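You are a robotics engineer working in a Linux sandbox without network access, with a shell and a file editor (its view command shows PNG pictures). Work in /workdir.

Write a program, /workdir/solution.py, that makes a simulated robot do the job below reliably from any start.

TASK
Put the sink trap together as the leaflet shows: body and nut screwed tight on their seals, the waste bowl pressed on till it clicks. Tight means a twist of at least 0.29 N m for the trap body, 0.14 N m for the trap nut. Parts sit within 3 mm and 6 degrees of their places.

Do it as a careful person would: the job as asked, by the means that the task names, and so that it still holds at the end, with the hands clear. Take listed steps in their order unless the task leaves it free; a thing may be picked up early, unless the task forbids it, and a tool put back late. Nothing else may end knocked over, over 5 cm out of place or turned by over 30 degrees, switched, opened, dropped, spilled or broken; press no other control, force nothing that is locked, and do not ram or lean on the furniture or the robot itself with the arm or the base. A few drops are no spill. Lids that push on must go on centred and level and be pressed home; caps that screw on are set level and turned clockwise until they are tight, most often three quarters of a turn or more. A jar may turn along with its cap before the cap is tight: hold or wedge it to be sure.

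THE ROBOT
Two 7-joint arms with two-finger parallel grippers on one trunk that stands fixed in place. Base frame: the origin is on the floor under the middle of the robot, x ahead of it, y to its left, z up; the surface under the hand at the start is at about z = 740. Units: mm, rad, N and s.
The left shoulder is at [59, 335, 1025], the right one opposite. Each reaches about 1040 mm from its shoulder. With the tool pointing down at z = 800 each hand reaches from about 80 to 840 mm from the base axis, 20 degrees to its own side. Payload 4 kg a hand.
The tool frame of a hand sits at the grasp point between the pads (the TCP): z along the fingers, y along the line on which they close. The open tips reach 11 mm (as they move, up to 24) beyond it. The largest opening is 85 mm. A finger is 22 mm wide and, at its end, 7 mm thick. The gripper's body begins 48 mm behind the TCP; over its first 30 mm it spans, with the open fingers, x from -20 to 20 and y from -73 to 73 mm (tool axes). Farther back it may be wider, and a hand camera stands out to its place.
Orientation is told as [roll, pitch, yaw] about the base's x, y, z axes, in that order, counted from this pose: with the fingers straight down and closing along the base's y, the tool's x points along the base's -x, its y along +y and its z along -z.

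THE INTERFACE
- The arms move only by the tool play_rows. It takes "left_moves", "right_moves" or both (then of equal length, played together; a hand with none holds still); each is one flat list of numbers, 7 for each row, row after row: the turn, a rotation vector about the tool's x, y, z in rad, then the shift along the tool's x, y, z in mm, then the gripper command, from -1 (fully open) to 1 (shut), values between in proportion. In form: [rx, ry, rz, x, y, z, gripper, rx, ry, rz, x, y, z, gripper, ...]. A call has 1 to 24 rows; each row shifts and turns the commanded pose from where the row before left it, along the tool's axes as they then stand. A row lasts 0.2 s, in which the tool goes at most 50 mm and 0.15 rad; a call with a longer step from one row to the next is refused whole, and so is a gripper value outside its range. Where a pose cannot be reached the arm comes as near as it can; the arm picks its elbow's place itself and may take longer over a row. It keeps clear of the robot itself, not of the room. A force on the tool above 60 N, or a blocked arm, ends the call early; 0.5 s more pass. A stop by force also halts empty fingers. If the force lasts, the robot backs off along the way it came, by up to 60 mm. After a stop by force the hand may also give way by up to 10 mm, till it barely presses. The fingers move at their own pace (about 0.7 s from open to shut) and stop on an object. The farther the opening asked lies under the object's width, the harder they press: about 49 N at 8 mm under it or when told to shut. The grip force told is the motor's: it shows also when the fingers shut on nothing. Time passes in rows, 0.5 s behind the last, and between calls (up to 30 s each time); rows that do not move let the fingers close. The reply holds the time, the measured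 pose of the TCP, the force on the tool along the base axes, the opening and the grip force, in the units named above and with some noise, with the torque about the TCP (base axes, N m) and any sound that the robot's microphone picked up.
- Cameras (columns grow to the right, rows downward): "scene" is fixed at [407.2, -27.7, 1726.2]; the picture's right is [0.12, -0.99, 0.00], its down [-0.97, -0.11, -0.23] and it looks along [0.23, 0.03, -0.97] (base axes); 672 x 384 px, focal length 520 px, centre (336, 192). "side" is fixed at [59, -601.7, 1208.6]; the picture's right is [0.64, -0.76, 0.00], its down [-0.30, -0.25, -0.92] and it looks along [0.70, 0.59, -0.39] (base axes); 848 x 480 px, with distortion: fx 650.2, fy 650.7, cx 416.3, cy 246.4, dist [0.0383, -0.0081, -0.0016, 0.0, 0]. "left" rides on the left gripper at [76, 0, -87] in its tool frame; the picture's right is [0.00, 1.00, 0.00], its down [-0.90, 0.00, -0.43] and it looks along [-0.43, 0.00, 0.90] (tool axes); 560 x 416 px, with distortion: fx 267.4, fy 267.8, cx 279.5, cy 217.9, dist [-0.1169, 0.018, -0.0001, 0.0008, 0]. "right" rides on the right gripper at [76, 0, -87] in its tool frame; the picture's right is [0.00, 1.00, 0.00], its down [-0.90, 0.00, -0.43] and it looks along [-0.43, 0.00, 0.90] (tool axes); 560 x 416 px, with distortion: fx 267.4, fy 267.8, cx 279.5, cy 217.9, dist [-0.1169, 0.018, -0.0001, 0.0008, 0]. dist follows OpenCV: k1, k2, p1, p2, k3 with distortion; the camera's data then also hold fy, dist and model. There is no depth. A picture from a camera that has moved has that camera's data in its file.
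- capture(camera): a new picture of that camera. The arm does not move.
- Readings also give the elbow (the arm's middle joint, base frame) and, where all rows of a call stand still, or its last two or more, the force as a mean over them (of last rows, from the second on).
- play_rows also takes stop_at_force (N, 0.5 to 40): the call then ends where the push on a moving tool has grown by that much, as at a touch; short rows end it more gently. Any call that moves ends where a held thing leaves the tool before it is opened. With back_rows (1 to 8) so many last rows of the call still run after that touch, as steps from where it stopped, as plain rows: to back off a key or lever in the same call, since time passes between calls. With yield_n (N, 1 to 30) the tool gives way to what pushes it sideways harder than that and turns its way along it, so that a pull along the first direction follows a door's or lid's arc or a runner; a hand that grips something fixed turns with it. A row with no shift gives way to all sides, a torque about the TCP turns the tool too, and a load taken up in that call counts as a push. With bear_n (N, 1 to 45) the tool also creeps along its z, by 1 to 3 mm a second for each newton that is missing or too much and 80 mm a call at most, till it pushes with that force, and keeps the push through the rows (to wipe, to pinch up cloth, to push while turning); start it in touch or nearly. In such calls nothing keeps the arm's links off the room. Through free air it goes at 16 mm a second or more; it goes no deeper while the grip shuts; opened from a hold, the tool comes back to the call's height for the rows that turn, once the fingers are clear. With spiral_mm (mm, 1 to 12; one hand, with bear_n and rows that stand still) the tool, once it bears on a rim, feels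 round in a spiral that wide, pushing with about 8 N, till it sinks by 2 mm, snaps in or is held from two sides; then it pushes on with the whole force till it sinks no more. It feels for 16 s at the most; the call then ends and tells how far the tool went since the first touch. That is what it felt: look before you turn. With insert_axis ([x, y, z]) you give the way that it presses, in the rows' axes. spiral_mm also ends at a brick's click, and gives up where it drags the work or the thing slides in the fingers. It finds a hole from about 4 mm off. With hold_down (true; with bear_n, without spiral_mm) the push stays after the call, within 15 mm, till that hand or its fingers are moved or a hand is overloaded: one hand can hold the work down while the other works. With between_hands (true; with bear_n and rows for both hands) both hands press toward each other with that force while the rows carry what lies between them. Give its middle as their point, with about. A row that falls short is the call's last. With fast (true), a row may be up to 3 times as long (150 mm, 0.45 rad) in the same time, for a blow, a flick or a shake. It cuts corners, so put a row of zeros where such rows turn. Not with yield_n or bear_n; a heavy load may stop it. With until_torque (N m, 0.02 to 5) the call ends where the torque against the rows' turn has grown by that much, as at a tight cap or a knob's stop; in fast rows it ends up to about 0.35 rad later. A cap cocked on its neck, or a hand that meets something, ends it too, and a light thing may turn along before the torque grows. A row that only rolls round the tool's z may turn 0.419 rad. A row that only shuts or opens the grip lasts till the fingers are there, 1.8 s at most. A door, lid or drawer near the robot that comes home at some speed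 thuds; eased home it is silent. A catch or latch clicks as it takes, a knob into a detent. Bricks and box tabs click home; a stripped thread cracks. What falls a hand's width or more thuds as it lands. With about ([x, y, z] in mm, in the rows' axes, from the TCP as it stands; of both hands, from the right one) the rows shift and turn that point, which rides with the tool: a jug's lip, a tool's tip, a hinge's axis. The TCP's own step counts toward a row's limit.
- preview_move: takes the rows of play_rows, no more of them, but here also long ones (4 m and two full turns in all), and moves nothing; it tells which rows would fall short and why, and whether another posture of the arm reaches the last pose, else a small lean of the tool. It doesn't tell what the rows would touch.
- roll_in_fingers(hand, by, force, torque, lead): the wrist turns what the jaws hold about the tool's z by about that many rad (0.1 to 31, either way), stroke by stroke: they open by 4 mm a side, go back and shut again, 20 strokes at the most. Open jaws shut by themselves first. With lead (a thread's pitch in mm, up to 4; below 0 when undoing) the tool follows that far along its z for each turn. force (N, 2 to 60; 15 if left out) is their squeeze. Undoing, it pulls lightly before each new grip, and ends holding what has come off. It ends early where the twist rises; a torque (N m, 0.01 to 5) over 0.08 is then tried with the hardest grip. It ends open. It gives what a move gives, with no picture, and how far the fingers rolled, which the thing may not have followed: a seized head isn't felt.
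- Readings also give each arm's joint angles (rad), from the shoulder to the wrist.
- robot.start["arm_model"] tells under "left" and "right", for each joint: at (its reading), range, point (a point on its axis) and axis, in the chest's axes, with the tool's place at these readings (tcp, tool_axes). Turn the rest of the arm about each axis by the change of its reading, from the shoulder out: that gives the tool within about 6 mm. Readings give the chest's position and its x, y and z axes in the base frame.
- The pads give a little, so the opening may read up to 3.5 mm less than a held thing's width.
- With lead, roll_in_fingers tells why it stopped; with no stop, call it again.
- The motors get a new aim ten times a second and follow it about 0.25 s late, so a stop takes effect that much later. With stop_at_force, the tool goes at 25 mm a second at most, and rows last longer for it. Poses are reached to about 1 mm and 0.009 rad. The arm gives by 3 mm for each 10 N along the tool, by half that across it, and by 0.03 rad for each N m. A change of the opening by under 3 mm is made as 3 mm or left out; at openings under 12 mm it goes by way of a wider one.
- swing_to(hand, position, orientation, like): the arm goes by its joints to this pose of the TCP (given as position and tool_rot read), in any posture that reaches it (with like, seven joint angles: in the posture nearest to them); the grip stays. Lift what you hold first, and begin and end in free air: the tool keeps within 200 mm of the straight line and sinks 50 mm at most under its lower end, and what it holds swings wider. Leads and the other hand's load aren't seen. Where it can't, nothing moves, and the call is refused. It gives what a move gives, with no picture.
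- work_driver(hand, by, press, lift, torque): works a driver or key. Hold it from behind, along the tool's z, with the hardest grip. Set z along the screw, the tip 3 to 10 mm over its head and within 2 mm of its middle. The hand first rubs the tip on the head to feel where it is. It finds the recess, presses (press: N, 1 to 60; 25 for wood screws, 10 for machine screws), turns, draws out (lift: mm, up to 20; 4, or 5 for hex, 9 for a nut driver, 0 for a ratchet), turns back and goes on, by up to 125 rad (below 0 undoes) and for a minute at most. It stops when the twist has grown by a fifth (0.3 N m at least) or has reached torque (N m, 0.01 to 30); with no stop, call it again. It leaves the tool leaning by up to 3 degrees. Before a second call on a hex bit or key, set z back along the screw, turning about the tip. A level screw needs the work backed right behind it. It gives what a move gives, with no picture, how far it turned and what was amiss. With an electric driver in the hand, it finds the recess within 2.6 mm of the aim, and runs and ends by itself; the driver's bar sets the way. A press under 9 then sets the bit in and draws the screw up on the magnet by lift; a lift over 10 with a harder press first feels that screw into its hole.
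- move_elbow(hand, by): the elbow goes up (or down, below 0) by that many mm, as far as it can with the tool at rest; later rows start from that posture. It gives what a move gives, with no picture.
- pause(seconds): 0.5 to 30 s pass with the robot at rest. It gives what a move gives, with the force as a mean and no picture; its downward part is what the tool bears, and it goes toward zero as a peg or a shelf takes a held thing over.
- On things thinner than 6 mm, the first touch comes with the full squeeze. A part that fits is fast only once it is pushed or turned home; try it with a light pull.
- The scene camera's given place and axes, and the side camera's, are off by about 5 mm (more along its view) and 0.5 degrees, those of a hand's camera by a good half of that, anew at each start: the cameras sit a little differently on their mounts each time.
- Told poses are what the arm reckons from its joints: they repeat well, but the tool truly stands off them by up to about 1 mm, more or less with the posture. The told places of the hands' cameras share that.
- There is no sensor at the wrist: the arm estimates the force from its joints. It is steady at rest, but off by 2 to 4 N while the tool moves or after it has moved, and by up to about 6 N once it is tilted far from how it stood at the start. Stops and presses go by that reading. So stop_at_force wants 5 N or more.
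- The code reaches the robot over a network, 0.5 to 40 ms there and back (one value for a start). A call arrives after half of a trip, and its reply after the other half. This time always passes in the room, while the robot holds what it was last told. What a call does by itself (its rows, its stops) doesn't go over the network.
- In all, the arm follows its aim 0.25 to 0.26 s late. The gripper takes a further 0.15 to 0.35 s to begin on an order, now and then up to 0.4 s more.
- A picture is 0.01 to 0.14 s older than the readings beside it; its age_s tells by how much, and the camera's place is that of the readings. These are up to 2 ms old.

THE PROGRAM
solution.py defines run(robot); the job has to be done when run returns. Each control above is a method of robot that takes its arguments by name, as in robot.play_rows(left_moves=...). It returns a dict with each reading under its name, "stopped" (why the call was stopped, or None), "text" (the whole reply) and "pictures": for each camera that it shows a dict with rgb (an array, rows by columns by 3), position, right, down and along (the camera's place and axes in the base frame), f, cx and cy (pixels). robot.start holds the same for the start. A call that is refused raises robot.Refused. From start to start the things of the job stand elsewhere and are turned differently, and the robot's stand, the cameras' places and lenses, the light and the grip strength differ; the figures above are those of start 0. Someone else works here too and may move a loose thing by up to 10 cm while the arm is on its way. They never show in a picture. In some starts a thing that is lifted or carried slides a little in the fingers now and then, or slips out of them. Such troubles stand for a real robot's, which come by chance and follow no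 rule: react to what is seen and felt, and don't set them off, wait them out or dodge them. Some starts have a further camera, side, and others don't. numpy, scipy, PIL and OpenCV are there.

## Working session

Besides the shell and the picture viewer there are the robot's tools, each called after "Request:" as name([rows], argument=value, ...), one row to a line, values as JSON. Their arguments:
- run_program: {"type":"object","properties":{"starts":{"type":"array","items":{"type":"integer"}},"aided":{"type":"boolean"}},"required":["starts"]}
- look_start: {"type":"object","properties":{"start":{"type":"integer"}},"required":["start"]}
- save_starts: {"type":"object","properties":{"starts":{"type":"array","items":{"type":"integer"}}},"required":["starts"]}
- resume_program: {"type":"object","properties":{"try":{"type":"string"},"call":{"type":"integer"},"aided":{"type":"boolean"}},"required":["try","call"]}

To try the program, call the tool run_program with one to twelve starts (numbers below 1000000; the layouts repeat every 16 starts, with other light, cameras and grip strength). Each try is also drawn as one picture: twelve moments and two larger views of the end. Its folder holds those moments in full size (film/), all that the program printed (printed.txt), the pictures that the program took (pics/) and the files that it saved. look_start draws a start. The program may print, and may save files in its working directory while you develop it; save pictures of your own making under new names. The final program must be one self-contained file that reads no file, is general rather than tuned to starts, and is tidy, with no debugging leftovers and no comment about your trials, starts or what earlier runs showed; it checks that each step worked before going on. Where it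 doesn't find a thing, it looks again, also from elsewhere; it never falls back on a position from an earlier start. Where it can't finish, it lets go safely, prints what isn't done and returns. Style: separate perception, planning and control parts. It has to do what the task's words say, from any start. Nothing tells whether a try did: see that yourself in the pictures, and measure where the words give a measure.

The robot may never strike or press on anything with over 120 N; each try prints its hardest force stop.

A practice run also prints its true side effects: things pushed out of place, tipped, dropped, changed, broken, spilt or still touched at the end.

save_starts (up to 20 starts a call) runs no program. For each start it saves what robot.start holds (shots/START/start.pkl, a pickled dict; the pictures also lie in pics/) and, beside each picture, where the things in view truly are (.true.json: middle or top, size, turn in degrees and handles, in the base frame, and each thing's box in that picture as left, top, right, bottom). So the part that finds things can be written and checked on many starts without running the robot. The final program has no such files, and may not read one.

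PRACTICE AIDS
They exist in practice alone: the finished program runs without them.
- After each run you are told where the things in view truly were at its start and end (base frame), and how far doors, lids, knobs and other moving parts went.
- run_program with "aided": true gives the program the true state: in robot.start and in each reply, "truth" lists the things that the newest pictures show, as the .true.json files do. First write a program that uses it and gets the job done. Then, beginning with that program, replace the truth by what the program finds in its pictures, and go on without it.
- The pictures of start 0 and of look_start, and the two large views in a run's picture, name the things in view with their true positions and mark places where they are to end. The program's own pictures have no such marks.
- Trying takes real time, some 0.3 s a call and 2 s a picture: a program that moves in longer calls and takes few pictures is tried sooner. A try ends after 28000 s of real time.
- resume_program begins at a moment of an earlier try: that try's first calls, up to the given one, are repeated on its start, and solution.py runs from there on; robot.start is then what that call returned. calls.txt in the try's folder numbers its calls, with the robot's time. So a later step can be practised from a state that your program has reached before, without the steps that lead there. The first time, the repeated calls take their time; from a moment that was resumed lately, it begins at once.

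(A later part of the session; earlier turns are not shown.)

```bash
cd /workdir; cat src/00_head* src/10_* src/20_*
```

```text
"""Assemble the sink trap with two arms.

Sections: geometry, models of the parts and hands, perception, control, planning, the job.
Units are mm, rad, N and N m; poses are in the robot's base frame unless named otherwise.
"""
import copy
import re
from collections import namedtuple
from functools import lru_cache

import cv2
import numpy as np
from scipy.spatial.transform import Rotation


# ======================================================================================
# Geometry
# ======================================================================================

UP = np.array([0.0, 0.0, 1.0])
FINGERS_DOWN = np.diag([-1.0, 1.0, -1.0])


def unit(v):
    v = np.asarray(v, float)
    return v / np.maximum(np.linalg.norm(v, axis=-1, keepdims=True), 1e-9)


def wrap(angle, period=2 * np.pi):
    """The angle's equivalent that is nearest to zero."""
    return (angle + period / 2) % period - period / 2


def level(heading):
    """The level unit vector with this heading."""
    return np.array([np.cos(heading), np.sin(heading), 0.0])


def heading_of(v):
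    return float(np.arctan2(v[1], v[0]))


def turn(rotvec):
    return cv2.Rodrigues(np.asarray(rotvec, float))[0]


def rotvec_of(R):
    return Rotation.from_matrix(R).as_rotvec()


def angle_between(R, S):
    return float(np.linalg.norm(rotvec_of(R.T @ S)))


def turn_between(a, b):
    """The smallest turn that takes direction a to direction b."""
    axis = np.cross(a, b)
    if np.linalg.norm(axis) < 1e-9:
        axis = 1e-9 * np.cross(a, [0.6, 0.8, 0.0])
    return turn(unit(axis * 1e9) * np.arctan2(np.linalg.norm(axis), np.dot(a, b)))


class Pose:
    """A place p and an orientation R, whose columns are the frame's axes."""

    def __init__(self, p=(0, 0, 0), R=None):
        self.p = np.array(p, float)
        self.R = np.eye(3) if R is None else np.array(R, float)

    def __matmul__(self, other):
        return Pose(self.p + self.R @ other.p, self.R @ other.R)

    def inverse(self):
        return Pose(-self.R.T @ self.p, self.R.T)

    def to_world(self, points):
        return np.asarray(points, float) @ self.R.T + self.p

    def to_local(self, points):
        return (np.asarray(points, float) - self.p) @ self.R

    def shifted(self, by):
        return Pose(self.p + by, self.R)

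    def raised(self, by):
        return self.shifted(by * UP)

    def at_height(self, z):
        return self.raised(z - self.p[2])

    def advanced(self, by):
        return self.shifted(by * self.axis)

    def turned(self, rotvec, about=None):
        """Turned by a rotation vector in the outer frame's axes, about a point."""
        about = self.p if about is None else about
        R = turn(rotvec)
        return Pose(about + R @ (self.p - about), R @ self.R)

    @property
    def axis(self):
        return self.R[:, 2]

    @property
    def tilt(self):
        return float(np.arccos(np.clip(self.R[2, 2], -1, 1)))


def upright(x, y, z, yaw=0.0):
    return Pose([x, y, z], turn(yaw * UP))


def pointing_down(p, yaw=0.0, pitch=0.0):
    """A tool pose with the fingers down; a positive pitch lifts the hand's camera."""
    return Pose(p, turn(yaw * UP) @ turn([0, pitch, 0]) @ FINGERS_DOWN)


def pointing_sideways(p, heading, dip):
    """A tool pose along a heading, dipped below level, with the hand's camera on top."""
    z = np.cos(dip) * level(heading) - np.sin(dip) * UP
    x = np.sin(dip) * level(heading) + np.cos(dip) * UP
    return Pose(p, np.column_stack([x, np.cross(z, x), z]))


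# ======================================================================================
# Models of the parts and the hands
# ======================================================================================

TABLE = 740.0
TRAY_FLOOR = TABLE + 4.0
TRAY_RAILS = TABLE + 12.0

Contour = namedtuple("Contour", "points tangents outward weights")


class Lathe:
    """A solid of revolution about z, given by its anticlockwise (radius, height) outline."""

    SPACING = 3.0
    CELL = 0.25

    def __init__(self, outline, bands=(), creases=True):
        self.outline = np.array(outline, float)
        self.radius, self.height = self.outline.max(axis=0)
        self.bands, self.creases = bands, creases
        sides = unit(np.roll(self.outline, -1, axis=0) - self.outline)
        self.normals = np.column_stack([sides[:, 1], -sides[:, 0]])
        size = np.ceil(self.outline.max(axis=0) / self.CELL).astype(int) + 3
        self.section = np.zeros(size[::-1], np.uint8)
        corners = np.round(self.outline / self.CELL + [0, 1]).astype(np.int32)
        cv2.fillPoly(self.section, [corners], 1)
        self.section = cv2.erode(self.section, np.ones((5, 5), np.uint8))

    def contains(self, points):
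        rows, cols = self.section.shape
        col = np.hypot(points[..., 0], points[..., 1]) / self.CELL + 0.5
        row = points[..., 2] / self.CELL + 1.5
        return self.section[np.clip(row, 0, rows - 1).astype(int), np.minimum(col, cols - 1).astype(int)] > 0

    def _circle(self, r, z):
        angles = np.linspace(0, 2 * np.pi, max(12, int(2 * np.pi * r / self.SPACING)), endpoint=False)
        radial = np.column_stack([np.cos(angles), np.sin(angles), 0 * angles])
        return r * radial + z * UP, radial

    def contour(self, eye):
        """Rims and wall outlines that face the eye, as a list of contours."""
        found = []
        for i, (r, z) in enumerate(self.outline):
            before, after = self.normals[i - 1], self.normals[i]
            bend = before[0] * after[1] - before[1] * after[0]
            if r > 0 and bend > 0.05:
                points, radial = self._circle(r, z)
                fronts = sum(np.sum((n[0] * radial + n[1] * UP) * (eye - points), axis=1) > 0
                             for n in (before, after))
                weights = np.choose(fronts, [0.0, 1.0, 0.4 * (self.creases and bend > 0.8)])
                corner = before + after
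                found.append(Contour(points, np.cross(UP, radial), corner[0] * radial + corner[1] * UP, weights))
            found += self._wall(i, eye)
        for r, z in self.bands:
            points, radial = self._circle(r, z)
            facing = np.sum(radial * unit(eye - points), axis=1) > 0.1
            found.append(Contour(points, np.cross(UP, radial), radial, 0.7 * facing))
        return found

    def _wall(self, i, eye):
        """The two lines along which the eye grazes side i of the outline."""
        a, b, n = self.outline[i], self.outline[(i + 1) % len(self.outline)], self.normals[i]
        if n[0] < 0.3 or a[0] == 0:
            return []
        cosine = (n[0] * a[0] + n[1] * (a[1] - eye[2])) / (n[0] * max(np.hypot(*eye[:2]), 1e-6))
        count = int(np.linalg.norm(b - a) / self.SPACING)
        if abs(cosine) > 0.95 or count == 0:
            return []
        rz = a + np.outer((np.arange(count) + 0.5) / count, b - a)
        lines = []
        for side in (-1, 1):
            radial = level(heading_of(eye) + side * np.arccos(cosine))
            along = unit((b - a)[0] * radial + (b - a)[1] * UP)
            lines.append(Contour(np.outer(rz[:, 0], radial) + np.outer(rz[:, 1], UP), np.tile(along, (count, 1)),
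                                 np.tile(n[0] * radial + n[1] * UP, (count, 1)), np.ones(count)))
        return lines

    def skin(self, spacing):
        """Points spread over the surface."""
        points = []
        for a, b in zip(self.outline, np.roll(self.outline, -1, axis=0)):
            count = max(1, int(np.linalg.norm(b - a) / spacing))
            for share in (np.arange(count) + 0.5) / count:
                r, z = a + share * (b - a)
                if r > 0:
                    points.append(self._circle(r, z)[0][::int(spacing / self.SPACING)])
        return np.concatenate(points)


class Part:
    """A part of the trap. Its frame has the origin in the middle of its foot and z up its axis."""

    def __init__(self, name, tone, main, extras=()):
        self.name, self.tone = name, tone
        self.pieces = [(main, Pose()), *extras]
        self.has_spout = any(pose.tilt > 1 for _, pose in self.pieces)
        self.radius = main.radius
        self.height = max(pose.p[2] + lathe.height for lathe, pose in self.pieces if pose.tilt < 1)
        self.skin = np.concatenate([pose.to_world(lathe.skin(6.0)) for lathe, pose in self.pieces])
        self.middle = self.height / 2 * UP
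        self.reach = np.linalg.norm(self.skin - self.middle, axis=1).max() + 3

    def contains(self, points):
        return np.any([lathe.contains(pose.to_local(points)) for lathe, pose in self.pieces], axis=0)

    def contour(self, eye):
        """The edges that face an eye, both in the part's frame."""
        found = [Contour(pose.to_world(c.points), c.tangents @ pose.R.T, c.outward @ pose.R.T, c.weights)
                 for lathe, pose in self.pieces for c in lathe.contour(pose.to_local(eye))]
        whole = Contour(*map(np.concatenate, zip(*found)))
        return select(whole, whole.weights > 0)


def select(record, keep):
    return type(record)(*(field[keep] for field in record))


CUP = Part("trap cup", "white", Lathe(
    [(0, 0), (28.6, 0), (29.4, 3), (29.4, 31), (28.9, 36.2), (24.4, 36.2), (24.1, 53.7), (20.8, 54), (20.8, 3),
     (0, 3)]))
CUP_SEAL = Part("cup seal", "red", Lathe([(25.3, 0.4), (28.9, 0.3), (29, 4.7), (25.1, 4.4)], creases=False))
BODY = Part("trap body", "white", Lathe(
    [(25, 0), (29.1, 0), (29.3, 15), (26, 15), (26.2, 56.2), (20, 56.2), (19.6, 73.6), (16.6, 73.5), (16.5, 15),
     (25, 15)]),
    extras=[(Lathe([(13, 0), (16, 0), (16, 34), (13, 34)]), Pose([22, 0, 38], turn([0, np.pi / 2, 0])))])
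PIPE = Part("dip pipe", "grey", Lathe([(13, 0), (16, 0), (16, 99.6), (12.9, 99.8)], bands=[(16, 85), (16, 91)]))
PIPE_SEAL = Part("pipe seal", "blue", Lathe([(16.4, 0.5), (19.7, 0.3), (19.8, 5.6), (16.3, 5.4)], creases=False))
NUT = Part("trap nut", "white", Lathe([(21, 0), (25.1, 0), (25.1, 21.1), (16.4, 21.8), (16.6, 19.1), (21, 19.1)]))
BOWL = Part("waste bowl", "black", Lathe(
    [(16.4, 0), (19.4, 0), (19.5, 20), (26, 24.7), (26, 37.2), (28.7, 37.2), (28.8, 41.8), (23, 41.5), (23, 26),
     (13, 19), (13, 16), (16.4, 16)]))
STRAINER = Part("waste strainer", "steel", Lathe(
    [(0, 0), (21, 0), (22, 14.8), (29.4, 14.8), (29.4, 16.3), (21.2, 17), (20, 3), (0, 3)]))
STOPPER = Part("waste stopper", "steel", Lathe(
    [(0, 0), (18.8, 0), (18.4, 9.8), (6.5, 12), (6.8, 29.8), (5.3, 31.8), (0, 31.8)]))
PARTS = [CUP, CUP_SEAL, BODY, PIPE, PIPE_SEAL, NUT, BOWL, STRAINER, STOPPER]
SEALS = (CUP_SEAL, PIPE_SEAL)

# Height of each part's foot above the table in the finished trap.
SEAT = {CUP: 0.0, CUP_SEAL: 36.2, BODY: 41.0, PIPE: 71.0, PIPE_SEAL: 115.0, NUT: 103.2, BOWL: 155.0,
        STRAINER: 183.0, STOPPER: 186.0}
# The tilt at which a part lies on its side, and the tilt from which it safely rights itself.
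SIDE_TILT = {CUP: 1.57, BODY: 1.64, PIPE: 1.57, NUT: 1.57, BOWL: 1.33, STRAINER: 1.3, STOPPER: 2.11}
STEADY_TILT = {CUP: 0.4, BODY: 0.3, PIPE: 0.1, NUT: 0.6, BOWL: 0.4, STRAINER: 0.7, STOPPER: 0.6}


@lru_cache(maxsize=None)
def assembly(parts):
    """The first parts of the trap, put together, as one part."""
    pieces = [(lathe, pose.raised(SEAT[part])) for part in parts for lathe, pose in part.pieces]
    return Part("trap", "any", pieces[0][0], pieces[1:])


class Placed(namedtuple("Placed", "part pose")):
    """A part at a pose."""

    @property
    def middle(self):
        return self.pose.to_world(self.part.middle)

    @property
    def skin(self):
        return self.pose.to_world(self.part.skin)

    @property
    def bottom(self):
        """The height of the part's lowest point."""
        frames = [(lathe, self.pose @ pose) for lathe, pose in self.part.pieces]
        return min(frame.p[2] + np.min(lathe.outline @ [-np.sin(frame.tilt), np.cos(frame.tilt)])
                   for lathe, frame in frames)

    def shifted(self, by):
        return Placed(self.part, self.pose.shifted(by))

    def turned(self, rotvec):
        """Turned about its middle."""
        return Placed(self.part, self.pose.turned(rotvec, self.middle))

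    def resting_on(self, point):
        """Shifted so that its middle is over a point, and its lowest point at that height."""
        return self.shifted(point - np.array([*self.middle[:2], self.bottom]))

    def hides(self, points, eye):
        """Which of the points the part hides from the eye."""
        points, eye = self.pose.to_local(points), self.pose.to_local(eye)
        rays = unit(eye - points)
        nearest = np.sum((self.part.middle - points) * rays, axis=1)
        miss = np.linalg.norm(points + nearest[:, None] * rays - self.part.middle, axis=1)
        near = (miss < self.part.reach) & (nearest > -self.part.reach)
        steps = np.maximum(nearest[near, None] + np.arange(-self.part.reach, self.part.reach, 1.5), 0.0)
        hidden = np.zeros(len(points), bool)
        hidden[near] = self.part.contains(points[near, None] + steps[..., None] * rays[near, None]).any(axis=1)
        return hidden

    def clearance(self, points):
        """The distance from the cylinders round the part's pieces to the nearest of the points."""
        nearest = 1e9
        for lathe, pose in self.part.pieces:
            local = (self.pose @ pose).to_local(points)
            across = np.maximum(np.hypot(local[:, 0], local[:, 1]) - lathe.radius, 0)
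            along = np.maximum(np.abs(local[:, 2] - lathe.height / 2) - lathe.height / 2, 0)
            nearest = np.hypot(across, along).min(initial=nearest)
        return float(nearest)

    def seen_from(self, frame):
        return Placed(self.part, frame.inverse() @ self.pose)

    def carried_by(self, frame):
        return Placed(self.part, frame @ self.pose)


def rest_poses(part, floor, tumbled=False):
    """A part over the origin: standing on a floor, and if tumbled also upside down and lying every way."""
    turns = [np.eye(3)]
    if tumbled and part not in SEALS:
        turns += [turn([0, np.pi, 0])]
        turns += [turn(k * np.pi / 12 * UP) @ turn([0, SIDE_TILT[part], 0]) @ turn(np.pi / 2 * UP) for k in range(24)]
    return [Placed(part, Pose(R=R)).resting_on(floor * UP) for R in turns]


def fingertip_reach(gap):
    """How far the fingertips stand beyond the grasp point at this opening."""
    return np.sqrt(57.5 ** 2 - (37 - (85 - gap) / 2) ** 2) - 33.0


class Gripper(namedtuple("Gripper", "pose gap")):
    """A hand at a pose, as boxes in its tool frame."""

    def boxes(self, with_camera=True):
        inner, tip = self.gap / 2, fingertip_reach(self.gap)
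        finger = [((-11, inner, tip - 38), (11, inner + 7.5, tip)),
                  ((-14, inner, tip - 62), (14, inner + 16, tip - 22)),
                  ((-18, inner, tip - 66), (18, inner + 32, tip - 38)),
                  ((-18, min(inner, 22) - 8, -92), (18, 75, min(tip - 52, -38)))]
        boxes = finger + [((x0, -y1, z0), (x1, -y0, z1)) for (x0, y0, z0), (x1, y1, z1) in finger]
        boxes += [((-22, -40, -105), (22, 40, -52)), ((-58, -40, -330), (40, 40, -82))]
        if with_camera:
            boxes += [((35, -20, -125), (100, 20, -75))]
        return np.array(boxes, float)

    @property
    def skin(self):
        shares = np.array(np.meshgrid(*[np.linspace(0, 1, 4)] * 3)).reshape(3, -1).T
        return self.pose.to_world(np.concatenate([low + shares * (high - low) for low, high in self.boxes()]))

    def hides(self, points, eye, margin=1.0):
        points, eye = self.pose.to_local(points), self.pose.to_local(eye)
        boxes = self.boxes(with_camera=np.linalg.norm(eye - [76, 0, -87]) > 20)
        rays = (eye - points)[:, None] + 1e-9
        a = (boxes[:, 0] - margin - points[:, None]) / rays
        b = (boxes[:, 1] + margin - points[:, None]) / rays
        enter, leave = np.minimum(a, b).max(axis=2), np.maximum(a, b).min(axis=2)
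        return ((enter < leave) & (leave > 0) & (enter < 1)).any(axis=1)

    def clearance(self, points):
        """The distance from the hand to the nearest of the points."""
        points, boxes = self.pose.to_local(points)[:, None], self.boxes()
        outside = np.maximum(np.maximum(boxes[:, 0] - points, points - boxes[:, 1]), 0)
        return float(np.sqrt(np.sum(outside ** 2, axis=2).min(initial=1e9)))
```

```bash
cd /workdir; cat src/30_* src/35_* 
```

```text
# ======================================================================================
# Perception: fitting the models to pictures
# ======================================================================================

WOOD = np.array([0.66, 0.52, 0.355])

Edges = namedtuple("Edges", "local normals weights")


def ramp(value, zero, one):
    return np.clip((value - zero) / (one - zero), 0, 1)


class View:
    """A picture, its camera (whose place may be off by about slack), and the hands in it."""

    def __init__(self, picture, hands=(), slack=2.0):
        self.camera = Pose(picture["position"], np.column_stack([picture[k] for k in ("right", "down", "along")]))
        self.focal = np.array([picture["f"], picture.get("fy", picture["f"])], float)
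        self.centre = np.array([picture["cx"], picture["cy"]], float)
        self.distortion = picture.get("dist", [0.0] * 5)
        self.hands, self.slack = list(hands), slack
        self.rgb = cv2.GaussianBlur(np.asarray(picture["rgb"], np.float32), (0, 0), 0.7)
        self.fields = {}

    def remounted(self, error):
        """The same view with the camera shifted and turned in its own axes."""
        view = copy.copy(self)
        view.camera = self.camera @ Pose(error[:3], turn(error[3:]))
        return view

    def project(self, points):
        local = self.camera.to_local(points)
        depth = np.maximum(local[..., 2], 1e-3)
        x, y = np.clip(local[..., 0] / depth, -2, 2), np.clip(local[..., 1] / depth, -2, 2)
        k1, k2, p1, p2, k3 = self.distortion
        r2 = x * x + y * y
        radial = 1 + r2 * (k1 + r2 * (k2 + r2 * k3))
        bent = np.stack([x * radial + 2 * p1 * x * y + p2 * (r2 + 2 * x * x),
                         y * radial + p1 * (r2 + 2 * y * y) + 2 * p2 * x * y], axis=-1)
        return self.centre + self.focal * bent

    def shows(self, points, others=()):
        """Which points lie in the picture and are hidden by neither a hand nor the other things."""
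        uv = self.project(points)
        seen = np.all((uv > 4) & (uv < np.array(self.rgb.shape[1::-1]) - 5), axis=1)
        for thing in [*self.hands, *others]:
            if seen.any():
                seen[seen] = ~thing.hides(points[seen], self.camera.p)
        return seen

    def edges(self, placed, others=()):
        """The visible edge points of a placed part, with their outward normals in the picture."""
        contour = placed.part.contour(placed.pose.to_local(self.camera.p))
        contour = select(contour, self.shows(placed.pose.to_world(contour.points), [placed, *others]))
        uv, along, out = (self.project(placed.pose.to_world(contour.points + step))
                          for step in (0, contour.tangents, contour.outward))
        along, out = along - uv, out - uv
        normals = unit(along[:, ::-1] * [1, -1])
        normals *= np.where(np.sum(normals * out, axis=1) < 0, -1, 1)[:, None]
        lengths = np.linalg.norm(along, axis=1)
        return Edges(contour.points, normals, contour.weights * lengths / lengths.max(initial=1e-9))

    def channels(self, tone):
        """The picture in which parts of this tone have their clearest edges."""
        if tone not in ("red", "blue"):
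            return self.rgb
        if tone not in self.fields:
            r, g, b = cv2.split(self.rgb)
            excess = r - 2 * g + b if tone == "red" else b - r
            self.fields[tone] = np.maximum(excess, 0)[..., None]
        return self.fields[tone]

    def likeness(self, tone):
        """How well each pixel matches a tone, with the table's wood as the reference for the light."""
        if "balanced" not in self.fields:
            pixels = self.rgb[::4, ::4].reshape(-1, 3)
            r, g, b = pixels.T
            wood = (r > 1.08 * g) & (r < 1.8 * g) & (g > 1.12 * b)
            light = np.median(pixels[wood], axis=0) / WOOD if wood.mean() > 0.05 else 2 * pixels.mean(axis=0)
            self.fields["balanced"] = self.rgb / light.astype(np.float32)
        if ("likeness", tone) not in self.fields:
            r, g, b = cv2.split(self.fields["balanced"] + 0.02)
            red, blue, bright = np.log(r / g), np.log(b / g), (r + g + b) / 3
            neutral = ramp(blue - red, -0.5, -0.35) * ramp(blue - red, 0.6, 0.4)
            self.fields["likeness", tone] = {
                "red": ramp(red + 0.5 * blue, 0.25, 0.5),
                "blue": ramp(blue - red, 0.3, 0.6),
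                "black": ramp(bright, 0.3, 0.2),
                "white": neutral * ramp(bright, 0.33, 0.55),
                "grey": neutral * ramp(bright, 0.12, 0.25) * ramp(bright, 1.0, 0.7),
                "steel": neutral * ramp(bright, 0.12, 0.25),
                "any": ramp(blue - red, -0.55, -0.4)}[tone].astype(np.float32)
        return self.fields["likeness", tone]

    def contrast_floor(self):
        """The slope per pixel that counts as a half-certain edge, by the local brightness."""
        if "floor" not in self.fields:
            self.fields["floor"] = 1.5 + 0.03 * cv2.blur(self.rgb.mean(axis=2), (5, 5))
        return self.fields["floor"]

    def orientation_field(self, tone, blur):
        """Edge certainty times the doubled edge direction, smoothed by this many pixels."""
        key = (tone if tone in ("red", "blue") else None, blur)
        if key not in self.fields:
            image = self.channels(tone)
            gx, gy = (cv2.Sobel(image, cv2.CV_32F, *d, scale=0.125).reshape(image.shape) for d in ((1, 0), (0, 1)))
            field = np.dstack([np.mean(gx * gx - gy * gy, axis=2), np.mean(2 * gx * gy, axis=2)])
            power = np.linalg.norm(field, axis=2) + (1.5 * self.contrast_floor()) ** 2
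            self.fields[key] = cv2.GaussianBlur(field / power[..., None], (0, 0), blur)
        return self.fields[key]

    def find_edges(self, tone, uv, normals, reach):
        """For each point, the offset along its normal to the best edge, and that edge's certainty."""
        steps = np.arange(-reach - 1.0, reach + 1.01, 0.5)
        tangents = normals[:, ::-1] * [1, -1]
        line = uv[:, None] + steps[:, None] * normals[:, None]
        profile = sum(sample(self.channels(tone), line + side * tangents[:, None]) for side in (-1, 0, 1)) / 3
        slope = profile[:, :-2] - profile[:, 2:]
        if tone in ("red", "blue"):
            slope = np.maximum(slope, 0)
        strength = np.sqrt(np.mean(slope ** 2, axis=2))
        left, mid, right = strength[:, :-2], strength[:, 1:-1], strength[:, 2:]
        offsets = steps[2:-2] + 0.25 * np.clip((right - left) / np.maximum(2 * mid - left - right, 1e-6), -1, 1)
        certainty = mid ** 2 / (mid ** 2 + sample(self.contrast_floor(), uv[:, None])[..., 0] ** 2)
        certainty *= (mid >= left) & (mid > right)
        best = np.argmax(certainty * mid ** 0.3 * np.exp(-0.5 * (offsets / reach) ** 2), axis=1)
        rows = np.arange(len(uv))
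        return offsets[rows, best], certainty[rows, best]


def sample(image, uv):
    """Bilinear samples of an image at a two-dimensional array of pixel places."""
    values = cv2.remap(image, np.ascontiguousarray(uv, np.float32), None, cv2.INTER_LINEAR)
    return values.reshape(*uv.shape[:2], -1)


def refine(scene, sigma, reaches):
    """Adjust parameters until the models' edges lie on the pictures' edges.

    scene(x) lists (view, placed part, other things) for the parameters x, which are held to zero
    with the spreads in sigma. Each round looks for edges within the next of the reaches, in pixels.
    """
    sigma = np.array(sigma, float)
    x = np.zeros(len(sigma))
    for reach in reaches:
        items = scene(x)
        edges = [view.edges(placed, others) for view, placed, others in items]

        def across(items):
            return np.concatenate([np.sum(view.project(placed.pose.to_world(e.local)) * e.normals, axis=1)
                                   for (view, placed, _), e in zip(items, edges)])

        hits = [view.find_edges(placed.part.tone, view.project(placed.pose.to_world(e.local)), e.normals, reach)
                for (view, placed, _), e in zip(items, edges) if len(e.local)]
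        if not hits:
            break
        offsets, certainty = map(np.concatenate, zip(*hits))
        trust = certainty * np.concatenate([e.weights for e in edges])
        here = across(items)
        jacobian = np.column_stack([(across(scene(x + step)) - here) / step.sum() for step in np.diag(sigma * 1e-3)])
        step = np.zeros(len(x))
        for _ in range(6):
            weights = trust / (1 + ((offsets - jacobian @ step) / (0.3 * reach)) ** 2) ** 2
            information = jacobian.T @ (weights[:, None] * jacobian) + np.diag(sigma ** -2.0)
            step = np.linalg.solve(information, jacobian.T @ (weights * offsets) - x / sigma ** 2)
        x += step
    return x


def support(views, placed, others=()):
    """The share of a part's visible edges that the pictures confirm."""
    confirmed = total = 0.0
    for view in views:
        edges = view.edges(placed, others)
        if len(edges.local):
            uv = view.project(placed.pose.to_world(edges.local))
            offsets, certainty = view.find_edges(placed.part.tone, uv, edges.normals, 2)
            confirmed += np.sum(edges.weights * certainty * np.exp(-(offsets / 1.2) ** 2))
            total += np.sum(edges.weights)
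    return confirmed / (total + 6.0)


def tone_match(views, placed, others=()):
    """How well the visible surface of a placed part matches the part's tone."""
    skin, values = placed.skin, [0.0]
    for view in views:
        points = skin[view.shows(skin, [placed, *others])]
        if len(points):
            values.extend(sample(view.likeness(placed.part.tone), view.project(points)[None]).ravel())
    return float(np.mean(values))


def scan(views, placed, shifts, others=(), blur=1.2, stride=1):
    """How well the pictures' edges run along the part's, for each of many shifts of the part."""
    score, total = np.zeros(len(shifts)), 10.0 / stride
    for view in views:
        edges = select(view.edges(placed, others), slice(None, None, stride))
        if len(edges.local):
            uv = view.project(placed.pose.to_world(edges.local) + shifts[:, None])
            nx, ny = edges.normals.T
            wanted = np.column_stack([nx * nx - ny * ny, 2 * nx * ny]) * edges.weights[:, None]
            score += np.einsum("spk,pk->s", sample(view.orientation_field(placed.part.tone, blur), uv), wanted)
            total += edges.weights.sum()
    return score / total


def grid(*spans, step):
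    """Shifts on a grid, each span being a vector that reaches from the middle to one end."""
    shifts = np.zeros((1, 3))
    for span in np.array(spans, float):
        count = int(round(np.linalg.norm(span) / step))
        line = np.outer(np.arange(-count, count + 1) / max(count, 1), span)
        shifts = (shifts[:, None] + line).reshape(-1, 3)
    return shifts


# ======================================================================================
# Perception: finding and measuring parts
# ======================================================================================

Sighting = namedtuple("Sighting", "placed score")
NO_SHIFT = np.zeros((1, 3))


def spun(placed, angle):
    return Placed(placed.part, placed.pose.turned(angle * placed.pose.axis))


def nudged(placed, x, frame):
    """The part shifted by x[:3] and tipped by x[3:5] in a frame, and spun by x[5] about its axis."""
    pose = spun(placed, x[5]).pose.turned(frame.R @ [x[3], x[4], 0.0], frame.p)
    return Placed(placed.part, pose.shifted(frame.R @ x[:3]))


def spin_freedom(part):
    return 0.2 if part.has_spout else 1e-4


def rate(views, placed, others):
    """A sighting of a placed part, scored by its edges and its tone."""
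    edges = support(views, placed, others)
    return Sighting(placed, edges * ramp(tone_match(views, placed, others), 0.15, 0.55))


def fit(views, things, sigma, others=(), reaches=(4, 3, 2, 2)):
    """Sightings of the parts that things(x) places, with x and the cameras' places fitted."""
    count = len(sigma)

    def cameras(x):
        return [view.remounted([*shift, 0, 0, 0]) for view, shift in zip(views, x[count:].reshape(-1, 3))]

    def with_others(x):
        placed = things(x[:count])
        return [(one, [*others, *(rest for rest in placed if rest is not one)]) for one in placed]

    sigma = [*sigma, *np.repeat([view.slack for view in views], 3)]
    x = refine(lambda x: [(view, *thing) for view in cameras(x) for thing in with_others(x)], sigma, reaches)
    return [rate(cameras(x), *thing) for thing in with_others(x)]


def best_of(views, guesses, shifts, others=(), penalty=0.0):
    """The best fitting of several guesses at each of many shifts; later guesses pay a penalty each."""
    best, best_score = None, -np.inf
    for rank, guess in enumerate(guesses):
        scores = scan(views, guess, shifts, others) - penalty * rank
        if scores.max() > best_score:
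            best, best_score = guess.shifted(shifts[np.argmax(scores)]), scores.max()
    return best


def with_spout_found(views, placed, others=()):
    if not placed.part.has_spout:
        return placed
    spout = Placed(Part("spout", "any", *spout_pieces(placed.part)), placed.pose)
    angles = np.linspace(-np.pi, np.pi, 60, endpoint=False)
    scores = [scan(views, spun(spout, angle), NO_SHIFT, others)[0] for angle in angles]
    return spun(placed, angles[np.argmax(scores)])


def spout_pieces(part):
    """The piece that carries the spout and the spout, which is all that shows how the part is turned."""
    index = next(i for i, (_, pose) in enumerate(part.pieces) if pose.tilt > 1)
    return part.pieces[0][0], part.pieces[max(index - 1, 1):index + 1]


def measure(views, guess, others=(), lift=3.0):
    """Fit a resting part: free on its support and within about lift of its height."""
    frame = Pose(guess.pose.p)
    sigma = [4, 4, lift, 1e-4, 1e-4, spin_freedom(guess.part)]
    return fit(views, lambda x: [nudged(guess, x, frame)], sigma, others)[0]


def find_near(views, guess, others=(), reach=15.0, lift=3.0, turned=True):
    """A sighting of a resting part within reach of a guess; unless turned, it points about as guessed."""
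    rough = best_of(views, [guess], grid([reach, 0, 0], [0, reach, 0], step=1.5), others)
    return measure(views, with_spout_found(views, rough, others) if turned else rough, others, lift)


def find_leaning(views, guess, others=()):
    """A sighting of a part near a guess that may be off in its tilt, or be end for end."""
    shifts = grid([6, 0, 0], [0, 6, 0], [0, 0, 6], step=2.0) + 2 * UP
    starts = [guess] if guess.part in SEALS else [guess, guess.turned(np.pi * guess.pose.R[:, 0])]
    sightings = []
    for start in starts:
        tipped = [start.turned(start.pose.R @ level(k * np.pi / 4) * tilt) for tilt in (0.12, 0.3) for k in range(8)]
        rough = with_spout_found(views, best_of(views, [start, *tipped], shifts, others, penalty=0.001), others)
        frame, sigma = Pose(rough.middle, rough.pose.R), [3, 3, 3, 0.08, 0.08, spin_freedom(guess.part)]
        sightings += fit(views, lambda x: [nudged(rough, x, frame)], sigma, others)
    return max(sightings, key=lambda sighting: sighting.score)


def overlaps(part, middles, others):
    """Which of these middles would put the part inside one of the other placed parts."""
    inside = np.zeros(len(middles), bool)
    for other in others:
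        inside |= np.linalg.norm((middles - other.middle)[:, :2], axis=1) < 0.8 * other.part.radius + 0.5 * part.radius
    return inside


def peaks_in_cell(views, models, shifts, others):
    """For each placed model, its best score over the shifts and the model so shifted."""
    part, peaks = models[0].part, []
    shifts = shifts[~overlaps(part, models[0].middle + shifts, others)]
    for model in models if len(shifts) else ():
        probes = model.skin[::max(1, len(part.skin) // 30)] + shifts[:, None]
        tones = np.mean([sample(view.likeness(part.tone), view.project(probes)).mean(axis=(1, 2)) for view in views], 0)
        likely = tones > 0.3
        if likely.any():
            blur = 1.5 if len(models) < 3 else 2.2
            scores = scan(views, model, shifts[likely], blur=blur, stride=2) * ramp(tones[likely], 0.1, 0.6)
            peaks.append((scores.max(), model.shifted(shifts[likely][np.argmax(scores)]), views))
    return peaks


def search(views, models, bounds, others=(), keep=6, cell=20.0):
    """Sightings, best first, of a part that rests like one of the models within bounds (x0, x1, y0, y1)."""
    shifts, peaks = grid([cell, 0, 0], [0, cell, 0], step=2.0), []
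    for x in np.arange(bounds[0] + cell, bounds[1] + cell, 2 * cell):
        for y in np.arange(bounds[2] + cell, bounds[3] + cell, 2 * cell):
            here = [model.shifted([x, y, 0]) for model in models]
            probes = here[0].skin[::max(1, len(here[0].part.skin) // 30)]
            seeing = [view for view in views if view.shows(probes, others).mean() > 0.6]
            seeing = sorted(seeing, key=lambda view: np.linalg.norm(view.camera.p - here[0].middle))[:2]
            peaks += peaks_in_cell(seeing, here, shifts, others) if seeing else []
    chosen, sightings = [], []
    for _, placed, seeing in sorted(peaks, key=lambda peak: -peak[0]):
        if len(chosen) < keep and not any(alike(placed, earlier) for earlier in chosen):
            chosen.append(placed)
            sightings.append(sharpen(seeing, placed, others))
    return sorted(sightings, key=lambda sighting: -sighting.score)


def alike(a, b):
    return np.linalg.norm(a.middle - b.middle) < 14 and abs(a.pose.axis @ b.pose.axis) > 0.85


def sharpen(views, rough, others):
    """A sighting from a rough find; it counts for less the more of it other things hide."""
    if rough.pose.tilt < 0.1:
        sighting = measure(views, with_spout_found(views, rough, others), others)
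    else:
        sighting = find_leaning(views, rough, others)
    free = np.mean([view.shows(sighting.placed.skin, others).mean() for view in views])
    return Sighting(sighting.placed, sighting.score * ramp(free, 0.1, 0.7))


def rough_in_hand(views, held, tool, others=()):
    """Where a held part roughly is, given that it may have slid or swung between the pads."""
    pads = tool.advanced(10.0)
    guesses = [nudged(held, [0, 0, 0, 0, swing, 0], pads) for swing in (0, 0.08, -0.08, 0.18, -0.18, 0.3, -0.3)]
    shifts = grid(6 * tool.R[:, 0], 8 * tool.axis, step=1.0) + 5 * tool.axis
    return best_of(views, guesses, shifts, others, penalty=0.008)


def in_hand_freedom(part):
    """How far a part may be off in the tool's axes; the pads keep only tall walls from rolling."""
    return [2.0, 0.6, 2.0, 0.04 if part in (*SEALS, STRAINER) else 0.008, 0.04, spin_freedom(part)]


def find_trap_and_load(views, trap, held, tool):
    """Sightings of the trap and of the part held over it, from one fit so that they agree."""
    trap, pads = best_of(views, [trap], grid([8, 0, 0], [0, 8, 0], step=1.0), [held]), tool.advanced(10.0)
    sigma = [3, 3, 0.4, 1e-4, 1e-4, spin_freedom(trap.part)] + in_hand_freedom(held.part)

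    def fitted_from(start):
        return fit(views, lambda x: [nudged(trap, x[:6], Pose(trap.pose.p)), nudged(start, x[6:], pads)], sigma)

    stayed, slid = fitted_from(held), fitted_from(rough_in_hand(views, held, tool, [trap]))
    return slid if slid[1].score > stayed[1].score + 0.03 else stayed


def find_trap_and_rider(views, trap, part, askew=False):
    """Sightings of the trap and of a part that sits on it: on its axis, or else askew."""
    trap = best_of(views, [trap], grid([8, 0, 0], [0, 8, 0], step=1.0))
    seated = Placed(part, trap.pose.raised(SEAT[part]))
    guesses, shifts = [seated], np.outer(np.arange(-1.0, trap.part.height - SEAT[part] + 6), UP)
    if askew or part in SEALS:
        guesses += [seated.turned(tilt * level(k * np.pi / 4)) for tilt in (0.1, 0.2, 0.34) for k in range(8)]
    if askew:
        shifts = (shifts[::2, None] + grid([8, 0, 0], [0, 8, 0], step=2.0)).reshape(-1, 3)
    rider = best_of(views, guesses, shifts, [trap], penalty=0.001)
    rider = with_spout_found(views, rider, [trap])
    play, lean = (1.5, 0.08) if askew or part in SEALS else (0.5, 0.02)
    sigma = [3, 3, 0.4, 1e-4, 1e-4, spin_freedom(trap.part), play, play, 3, lean, lean, spin_freedom(part)]

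    def things(x):
        return [nudged(trap, x[:6], Pose(trap.pose.p)), nudged(rider, x[6:] + [*x[:3], 0, 0, 0], Pose(rider.middle))]

    return fit(views, things, sigma)


def calibrate(views, cup):
    """How a hand's camera sits on its mount, from its views of the standing cup from several sides.

    The shift is first solved from where each view alone puts the cup, then all is fitted together.
    """
    shifts = grid([14, 0, 0], [0, 14, 0], [0, 0, 12], step=1.2)
    apparent = np.ravel([measure([view], best_of([view], [cup], shifts)).placed.pose.p - cup.pose.p for view in views])
    effects = np.vstack([np.hstack([-view.camera.R, np.eye(3)[:, :2]]) for view in views])
    rough = np.linalg.lstsq(effects, apparent, rcond=None)[0]
    start = np.concatenate([rough[:3], np.zeros(3), rough[3:], apparent - effects @ rough])

    def scene(change):
        x = start + change
        return [(view.remounted(x[:6]), cup.shifted([x[6], x[7], 0] + shift), ())
                for view, shift in zip(views, x[8:].reshape(-1, 3))]

    change = refine(scene, [2.5] * 3 + [0.005] * 3 + [3.0] * 2 + [0.3] * 3 * len(views), (5, 4, 3, 2, 2))
    return (start + change)[:6], min(support([view], placed) for view, placed, _ in scene(change))
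```

```bash
cd /workdir; cat src/38_* src/40_* 
```

```text
# ======================================================================================
# Perception: what is known about the bench
# ======================================================================================

SEARCH_ORDER = (CUP_SEAL, PIPE_SEAL, NUT, BODY, CUP, BOWL, PIPE, STRAINER, STOPPER)
TRAYS_BOUNDS = (340.0, 860.0, -520.0, 520.0)
TABLE_BOUNDS = (200.0, 920.0, -620.0, 620.0)
FOUND = 0.45
FOLLOWED = 0.35


def ways_to_rest(part, tumbled=False):
    low = (TABLE + TRAY_FLOOR) / 2
    floors = (low, TRAY_RAILS) if part in SEALS else (low,)
    return [model for floor in floors for model in rest_poses(part, floor, tumbled)]


def bounds_round(place, reach):
    return place[0] - reach, place[0] + reach, place[1] - reach, place[1] + reach


def stood_up(placed):
    return Placed(placed.part, upright(*placed.pose.p, heading_of(placed.pose.R[:, 0])))


class Bench:
    """The trap as far as it stands, the loose parts' poses, and where mislaid parts were last."""

    def __init__(self, base):
        self.base, self.fitted = base, ()
        self.loose, self.mislaid = {}, {}

    @property
    def trap(self):
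        return Placed(assembly(self.fitted), self.base)

    @property
    def top(self):
        """The height of the trap's top."""
        return TABLE + self.trap.part.height

    def things(self, without=None):
        loose = [placed for part, placed in self.loose.items() if part is not without]
        return loose + ([self.trap] if self.fitted else [])

    def seat_of(self, part, above=0.0):
        return Placed(part, self.base.raised(SEAT[part] + above))

    def over_trap(self, placed):
        return bool(self.fitted) and np.linalg.norm((placed.middle - self.base.p)[:2]) < 25

    def on_trap(self, part):
        """Whether a part that is not yet fitted was last known to be on the trap."""
        return part in self.loose and self.over_trap(self.loose[part])

    def note(self, placed):
        self.loose[placed.part] = placed
        self.mislaid.pop(placed.part, None)

    def note_trap(self, pose):
        base = upright(*pose.p[:2], TABLE, heading_of(pose.R[:, 0]))
        for part in list(filter(self.on_trap, self.loose)):
            self.loose[part] = self.loose[part].shifted(base.p - self.base.p)
        self.base = base

    def mislay(self, part):
        """Forget how a part lies and keep only its place."""
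        if part in self.loose:
            self.mislaid[part] = self.loose.pop(part).middle

    def add(self, part):
        self.loose.pop(part, None)
        if part not in self.fitted:
            self.fitted += (part,)

    def take_stock(self, views):
        """Note the standing parts that the pictures show and that are not yet known."""
        for part in (part for part in SEARCH_ORDER if part not in self.loose):
            sightings = search(views, ways_to_rest(part), TRAYS_BOUNDS, self.things())
            if sightings and sightings[0].score > FOUND:
                self.note(sightings[0].placed)

    def candidates(self, views, part, bounds):
        """Sightings, best first, of a part that may lie any way."""
        return search(views, ways_to_rest(part, tumbled=True), bounds, self.things(part))

    def identify(self, views, part, place):
        """Find how a part lies from several close pictures round a place. Returns whether it is there."""
        others = self.things(part)
        sightings = [find_leaning(views, rough.placed, others)
                     for rough in self.candidates(views, part, bounds_round(place, 120))[:2]]
        if not sightings or max(sighting.score for sighting in sightings) < FOUND:
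            return False
        placed = max(sightings, key=lambda sighting: sighting.score).placed
        if placed.pose.tilt < 0.08:
            placed = measure(views, stood_up(placed), others).placed
        self.note(placed if self.fitted else placed.resting_on(Pose(placed.middle).at_height(TABLE).p))
        return True

    def locate(self, view, part, reach):
        """Measure a loose part that rests as it did, near its last place. Returns whether it is there."""
        others, known = self.things(part), self.loose[part]
        standing = known.pose.tilt < 0.02
        placed, score = find_near([view], known, others, reach, lift=3.0 if standing else 0.3, turned=standing)
        if score < FOUND:
            return False
        if standing and view.slack > 1:
            placed = Placed(part, placed.pose.at_height(TABLE))
        elif standing:
            on_rails = part in SEALS or known.bottom > TRAY_RAILS - 2
            floors = (TABLE, TRAY_FLOOR, TRAY_RAILS) if on_rails else (TABLE, TRAY_FLOOR)
            drop, ray = min((z - placed.pose.p[2] for z in floors), key=abs), placed.middle - view.camera.p
            placed = measure([view], placed.shifted(ray * drop / ray[2]), others, lift=0.3).placed
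        self.note(placed)
        return True

    def locate_trap(self, views):
        """Look for the trap well round its last place. Returns whether it was found."""
        model = Placed(self.trap.part, Pose(TABLE * UP, self.base.R))
        others = [placed for part, placed in self.loose.items() if not self.on_trap(part)]
        sightings = search(views, [model], bounds_round(self.base.p, 120), others)
        if not sightings or sightings[0].score < FOUND:
            return False
        self.note_trap(sightings[0].placed.pose)
        return True

# ======================================================================================
# Control
# ======================================================================================

OPEN = 85.0
SHUT = 0.0
MAX_ROWS = 24
ROW_TURN = 0.14
GIVE = 0.3
WRIST = 340.0
WRIST_RANGE = (300.0, 742.0)


class Trouble(Exception):
    """A step went otherwise than planned; it has to be taken up again from what is then seen."""


class Lost(Trouble):
    """The part that a hand was holding is no longer in its fingers."""


class Misfit(Trouble):
    """A part sits wrongly on the trap, so that it has to be taken off and set on anew."""


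class Displaced(Trouble):
    """The trap does not stand where it stood."""


class Rig:
    """The robot's interface, with its latest readings and the sounds that it has heard."""

    def __init__(self, robot):
        self.robot, self.readings, self.sounds = robot, robot.start, []
        self.left, self.right = Arm(self, "left"), Arm(self, "right")
        self.arms = (self.left, self.right)

    def call(self, control, **arguments):
        try:
            reply = getattr(self.robot, control)(**arguments)
        except self.robot.Refused as refusal:
            raise Trouble(f"{control} was refused: {refusal}") from None
        if "left_position" in reply:
            self.readings = reply
        self.sounds += re.findall(r"heard: (.*)", reply.get("text", ""))
        return reply

    def heard_click(self):
        return any("snap" in sound or "click" in sound for sound in self.sounds)

    def other(self, arm):
        return self.right if arm is self.left else self.left


class Arm:
    """One arm, its gripper and its camera."""

    def __init__(self, rig, side):
        self.rig, self.side = rig, side
        self.sign = 1.0 if side == "left" else -1.0
        self.shoulder = np.array([59.0, 335.0 * self.sign, 1025.0])
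        self.aim = self.pose
        self.opening = min(self.gap, OPEN) if self.reading("grip_force") < 5 else SHUT
        self.mounting = None
        self.load = self.grasp = None

    def reading(self, name):
        return np.array(self.rig.readings[f"{self.side}_{name}"], float)

    @property
    def pose(self):
        R = Rotation.from_euler("xyz", self.reading("tool_rot")).as_matrix()
        return Pose(self.reading("position"), R @ FINGERS_DOWN)

    @property
    def gap(self):
        return float(self.reading("finger_gap"))

    @property
    def gripper(self):
        return Gripper(self.pose, min(self.gap, OPEN))

    @property
    def fingertips(self):
        """The height of the fingertips."""
        return self.pose.advanced(fingertip_reach(min(self.gap, OPEN))).p[2]

    @property
    def held(self):
        return self.load.carried_by(self.pose)

    @property
    def points_down(self):
        return self.pose.axis[2] < -0.6

    def yaw_of(self, pose):
        """A downward pose's yaw, counted within the range that this wrist can roll through."""
        middle = 2.35 * self.sign
        return middle + wrap(heading_of(pose.R[:, 1]) - np.pi / 2 - middle)

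    def reaches(self, pose):
        return WRIST_RANGE[0] < np.linalg.norm(pose.advanced(-WRIST).p - self.shoulder) < WRIST_RANGE[1]

    def within_reach(self, pose):
        """A pose, drawn level toward the shoulder as far as it lies out of reach."""
        wrist = pose.advanced(-WRIST).p - self.shoulder
        excess = np.linalg.norm(wrist[:2]) - np.sqrt(WRIST_RANGE[1] ** 2 - wrist[2] ** 2)
        return pose.shifted(-max(excess, 0.0) * level(heading_of(wrist)))

    def can_pass(self, *goals):
        """Whether the arm, from its present posture, would get through these poses."""
        poses = [self.aim]
        for goal in goals:
            poses += [self.between(poses[-1], goal, 0.5), goal]
        steps = [a.inverse() @ b for a, b in zip(poses, poses[1:])]
        return "fall short" not in self.rig.call("preview_move", **self._rows(steps))["text"]

    def look(self, slack=0.1):
        picture = self.rig.call("capture", camera=self.side)["pictures"][self.side]
        hands = [arm.gripper for arm in self.rig.arms]
        if self.mounting is None:
            return View(picture, hands)
        return View(picture, hands, slack).remounted(self.mounting)

    def _rows(self, steps):
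        command = 1 - 2 * self.opening / OPEN
        return {f"{self.side}_moves": [float(v) for step in steps for v in (*rotvec_of(step.R), *step.p, command)]}

    def play(self, steps, **options):
        """Play steps, each a pose in the frame of the one before. Returns why it stopped, if it did."""
        reply = self.rig.call("play_rows", **self._rows(steps), **options)
        for step in steps:
            self.aim = self.aim @ step
        self._trim_aim(fully=bool(reply["stopped"]) or "bear_n" in options)
        if "left the tool" in (reply["stopped"] or "") and self.load:
            raise Lost(f"the {self.load.part.name} slipped out of the fingers")
        if "out of reach" in reply["text"]:
            self.aim = self.pose
            raise Trouble(f"the {self.side} hand does not reach where it should")
        return reply["stopped"]

    def _trim_aim(self, fully):
        """Draw the reckoned aim toward the measured pose, which takes out steady errors."""
        error = self.pose.inverse() @ self.aim
        kept = 0.0 if fully else 0.6 if np.linalg.norm(error.p) < 2 else 0.1
        self.aim = self.pose @ Pose(kept * error.p, turn(kept * rotvec_of(error.R)))

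    def turning(self, start, goal):
        """The turn from one pose to another: a yaw within the wrist's range, and the rest in tool axes."""
        downward = max(start.axis[2], goal.axis[2]) < -0.6
        yaw = self.yaw_of(goal) - self.yaw_of(start) if downward else 0.0
        return yaw, rotvec_of(start.R.T @ turn(-yaw * UP) @ goal.R)

    def between(self, start, goal, share):
        """The pose at a share of the straight way from one pose to another."""
        yaw, rest = self.turning(start, goal)
        return Pose(start.p + share * (goal.p - start.p), turn(share * yaw * UP) @ start.R @ turn(share * rest))

    def line(self, start, goal, speed, eased=True):
        """Steps along a straight line, at up to speed mm a row."""
        yaw, rest = self.turning(start, goal)
        length = np.linalg.norm(goal.p - start.p)
        count = max(length / speed, (abs(yaw) + np.linalg.norm(rest)) / ROW_TURN)
        count = max(1, int(np.ceil(max(np.pi / 2 * count, np.sqrt(length / speed) * 3) if eased else count)))
        shares = np.linspace(0, 1, count + 1)
        if eased:
            shares = (1 - np.cos(np.pi * shares)) / 2
        poses = [self.between(start, goal, share) for share in shares]
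        return [a.inverse() @ b for a, b in zip(poses, poses[1:])]

    def move(self, *goals, speed=45.0):
        """Go through free air by way of these poses, as far as they are in reach."""
        goals = [self.within_reach(goal) for goal in goals]
        steps = [step for a, b in zip((self.aim, *goals), goals) for step in self.line(a, b, speed)]
        for batch in np.array_split(np.arange(len(steps)), np.ceil(len(steps) / MAX_ROWS)):
            stopped = self.play([steps[i] for i in batch])
            if stopped:
                raise Trouble(f"the {self.side} arm was stopped: {stopped}")

    def settle(self, goal, tolerance=0.4, speed=20.0):
        """Go to a pose and correct what is left across the tool's axis."""
        for attempt in range(7):
            self.move(goal.advanced(-0.9 * (attempt % 2)), speed=speed)
            if np.linalg.norm(goal.to_local(self.pose.p)[:2]) < tolerance:
                break

    def feel(self, goal, force=7.0, speed=5.0):
        """Go slowly toward a pose. Returns whether something was touched on the way."""
        speed = max(speed, np.linalg.norm(goal.p - self.aim.p) / (MAX_ROWS - 0.1))
        return bool(self.play(self.line(self.aim, goal, speed, eased=False), stop_at_force=force))

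    def bear(self, force, rows=8, roll=0.0, **options):
        """Push along the tool with this force, rolling clockwise meanwhile."""
        self.play([Pose(R=turn(roll / rows * UP))] * rows, bear_n=force, **options)

    def back_off(self, distance):
        """Draw straight back along the tool, which also ends a push."""
        goal = self.within_reach(self.aim.advanced(-distance))
        for _ in range(5):
            push = -self.reading("wrist_force") @ self.pose.axis
            self.play(self.line(self.aim, goal.advanced(-GIVE * push if push > 8 else 0.0), speed=20.0))
            self.aim = self.pose
            if goal.to_local(self.aim.p)[2] < 2.5:
                return
        raise Trouble(f"the {self.side} hand does not come free")

    def roll(self, angle, per_row=0.35, **options):
        """Roll clockwise about the tool's axis."""
        count = max(1, int(np.ceil(abs(angle) / per_row)))
        return self.play([Pose(R=turn(angle / count * UP))] * count, **options)

    def roll_to(self, yaw, per_row=0.35):
        if abs(self.yaw_of(self.aim) - yaw) > 0.02:
            self.roll(self.yaw_of(self.aim) - yaw, per_row)

    def spin_to(self, yaw):
        """Roll by the last joint alone, so that the rest of the arm keeps its posture."""
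        posture = self.reading("joint angles")
        posture[6] -= self.sign * (yaw - self.yaw_of(self.pose))
        self.swing(pointing_down(self.aim.p, yaw), posture)

    def grip(self, opening):
        """Drive the jaws to an opening and return the opening reached."""
        self.opening = float(np.clip(opening, SHUT, OPEN))
        self.play([Pose()])
        return self.gap

    def open_to(self, opening):
        if abs(self.gap - opening) > 2.5:
            self.grip(opening)

    def screw(self, by, lead, torque):
        """Turn what lies between the jaws, stroke by stroke. Returns whether the twist rose."""
        reply = self.rig.call("roll_in_fingers", hand=self.side, by=by, force=20, lead=lead, torque=torque)
        self.aim, self.opening = self.pose, min(self.gap, OPEN)
        return bool(reply["stopped"])

    def twist(self):
        """The torque on the hand about the upright, at rest."""
        return float(self.reading("wrist_torque")[2])

    def swing(self, goal, posture):
        """Go by the joints to a pose, in the posture nearest to the given one."""
        orientation = Rotation.from_matrix(goal.R @ FINGERS_DOWN).as_euler("xyz")
        self.rig.call("swing_to", hand=self.side, position=goal.p.tolist(), orientation=orientation.tolist(),
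                      like=list(posture))
        self.aim = self.pose
        if np.linalg.norm(self.aim.p - goal.p) > 15:
            raise Trouble(f"the {self.side} arm did not get to its place")
```

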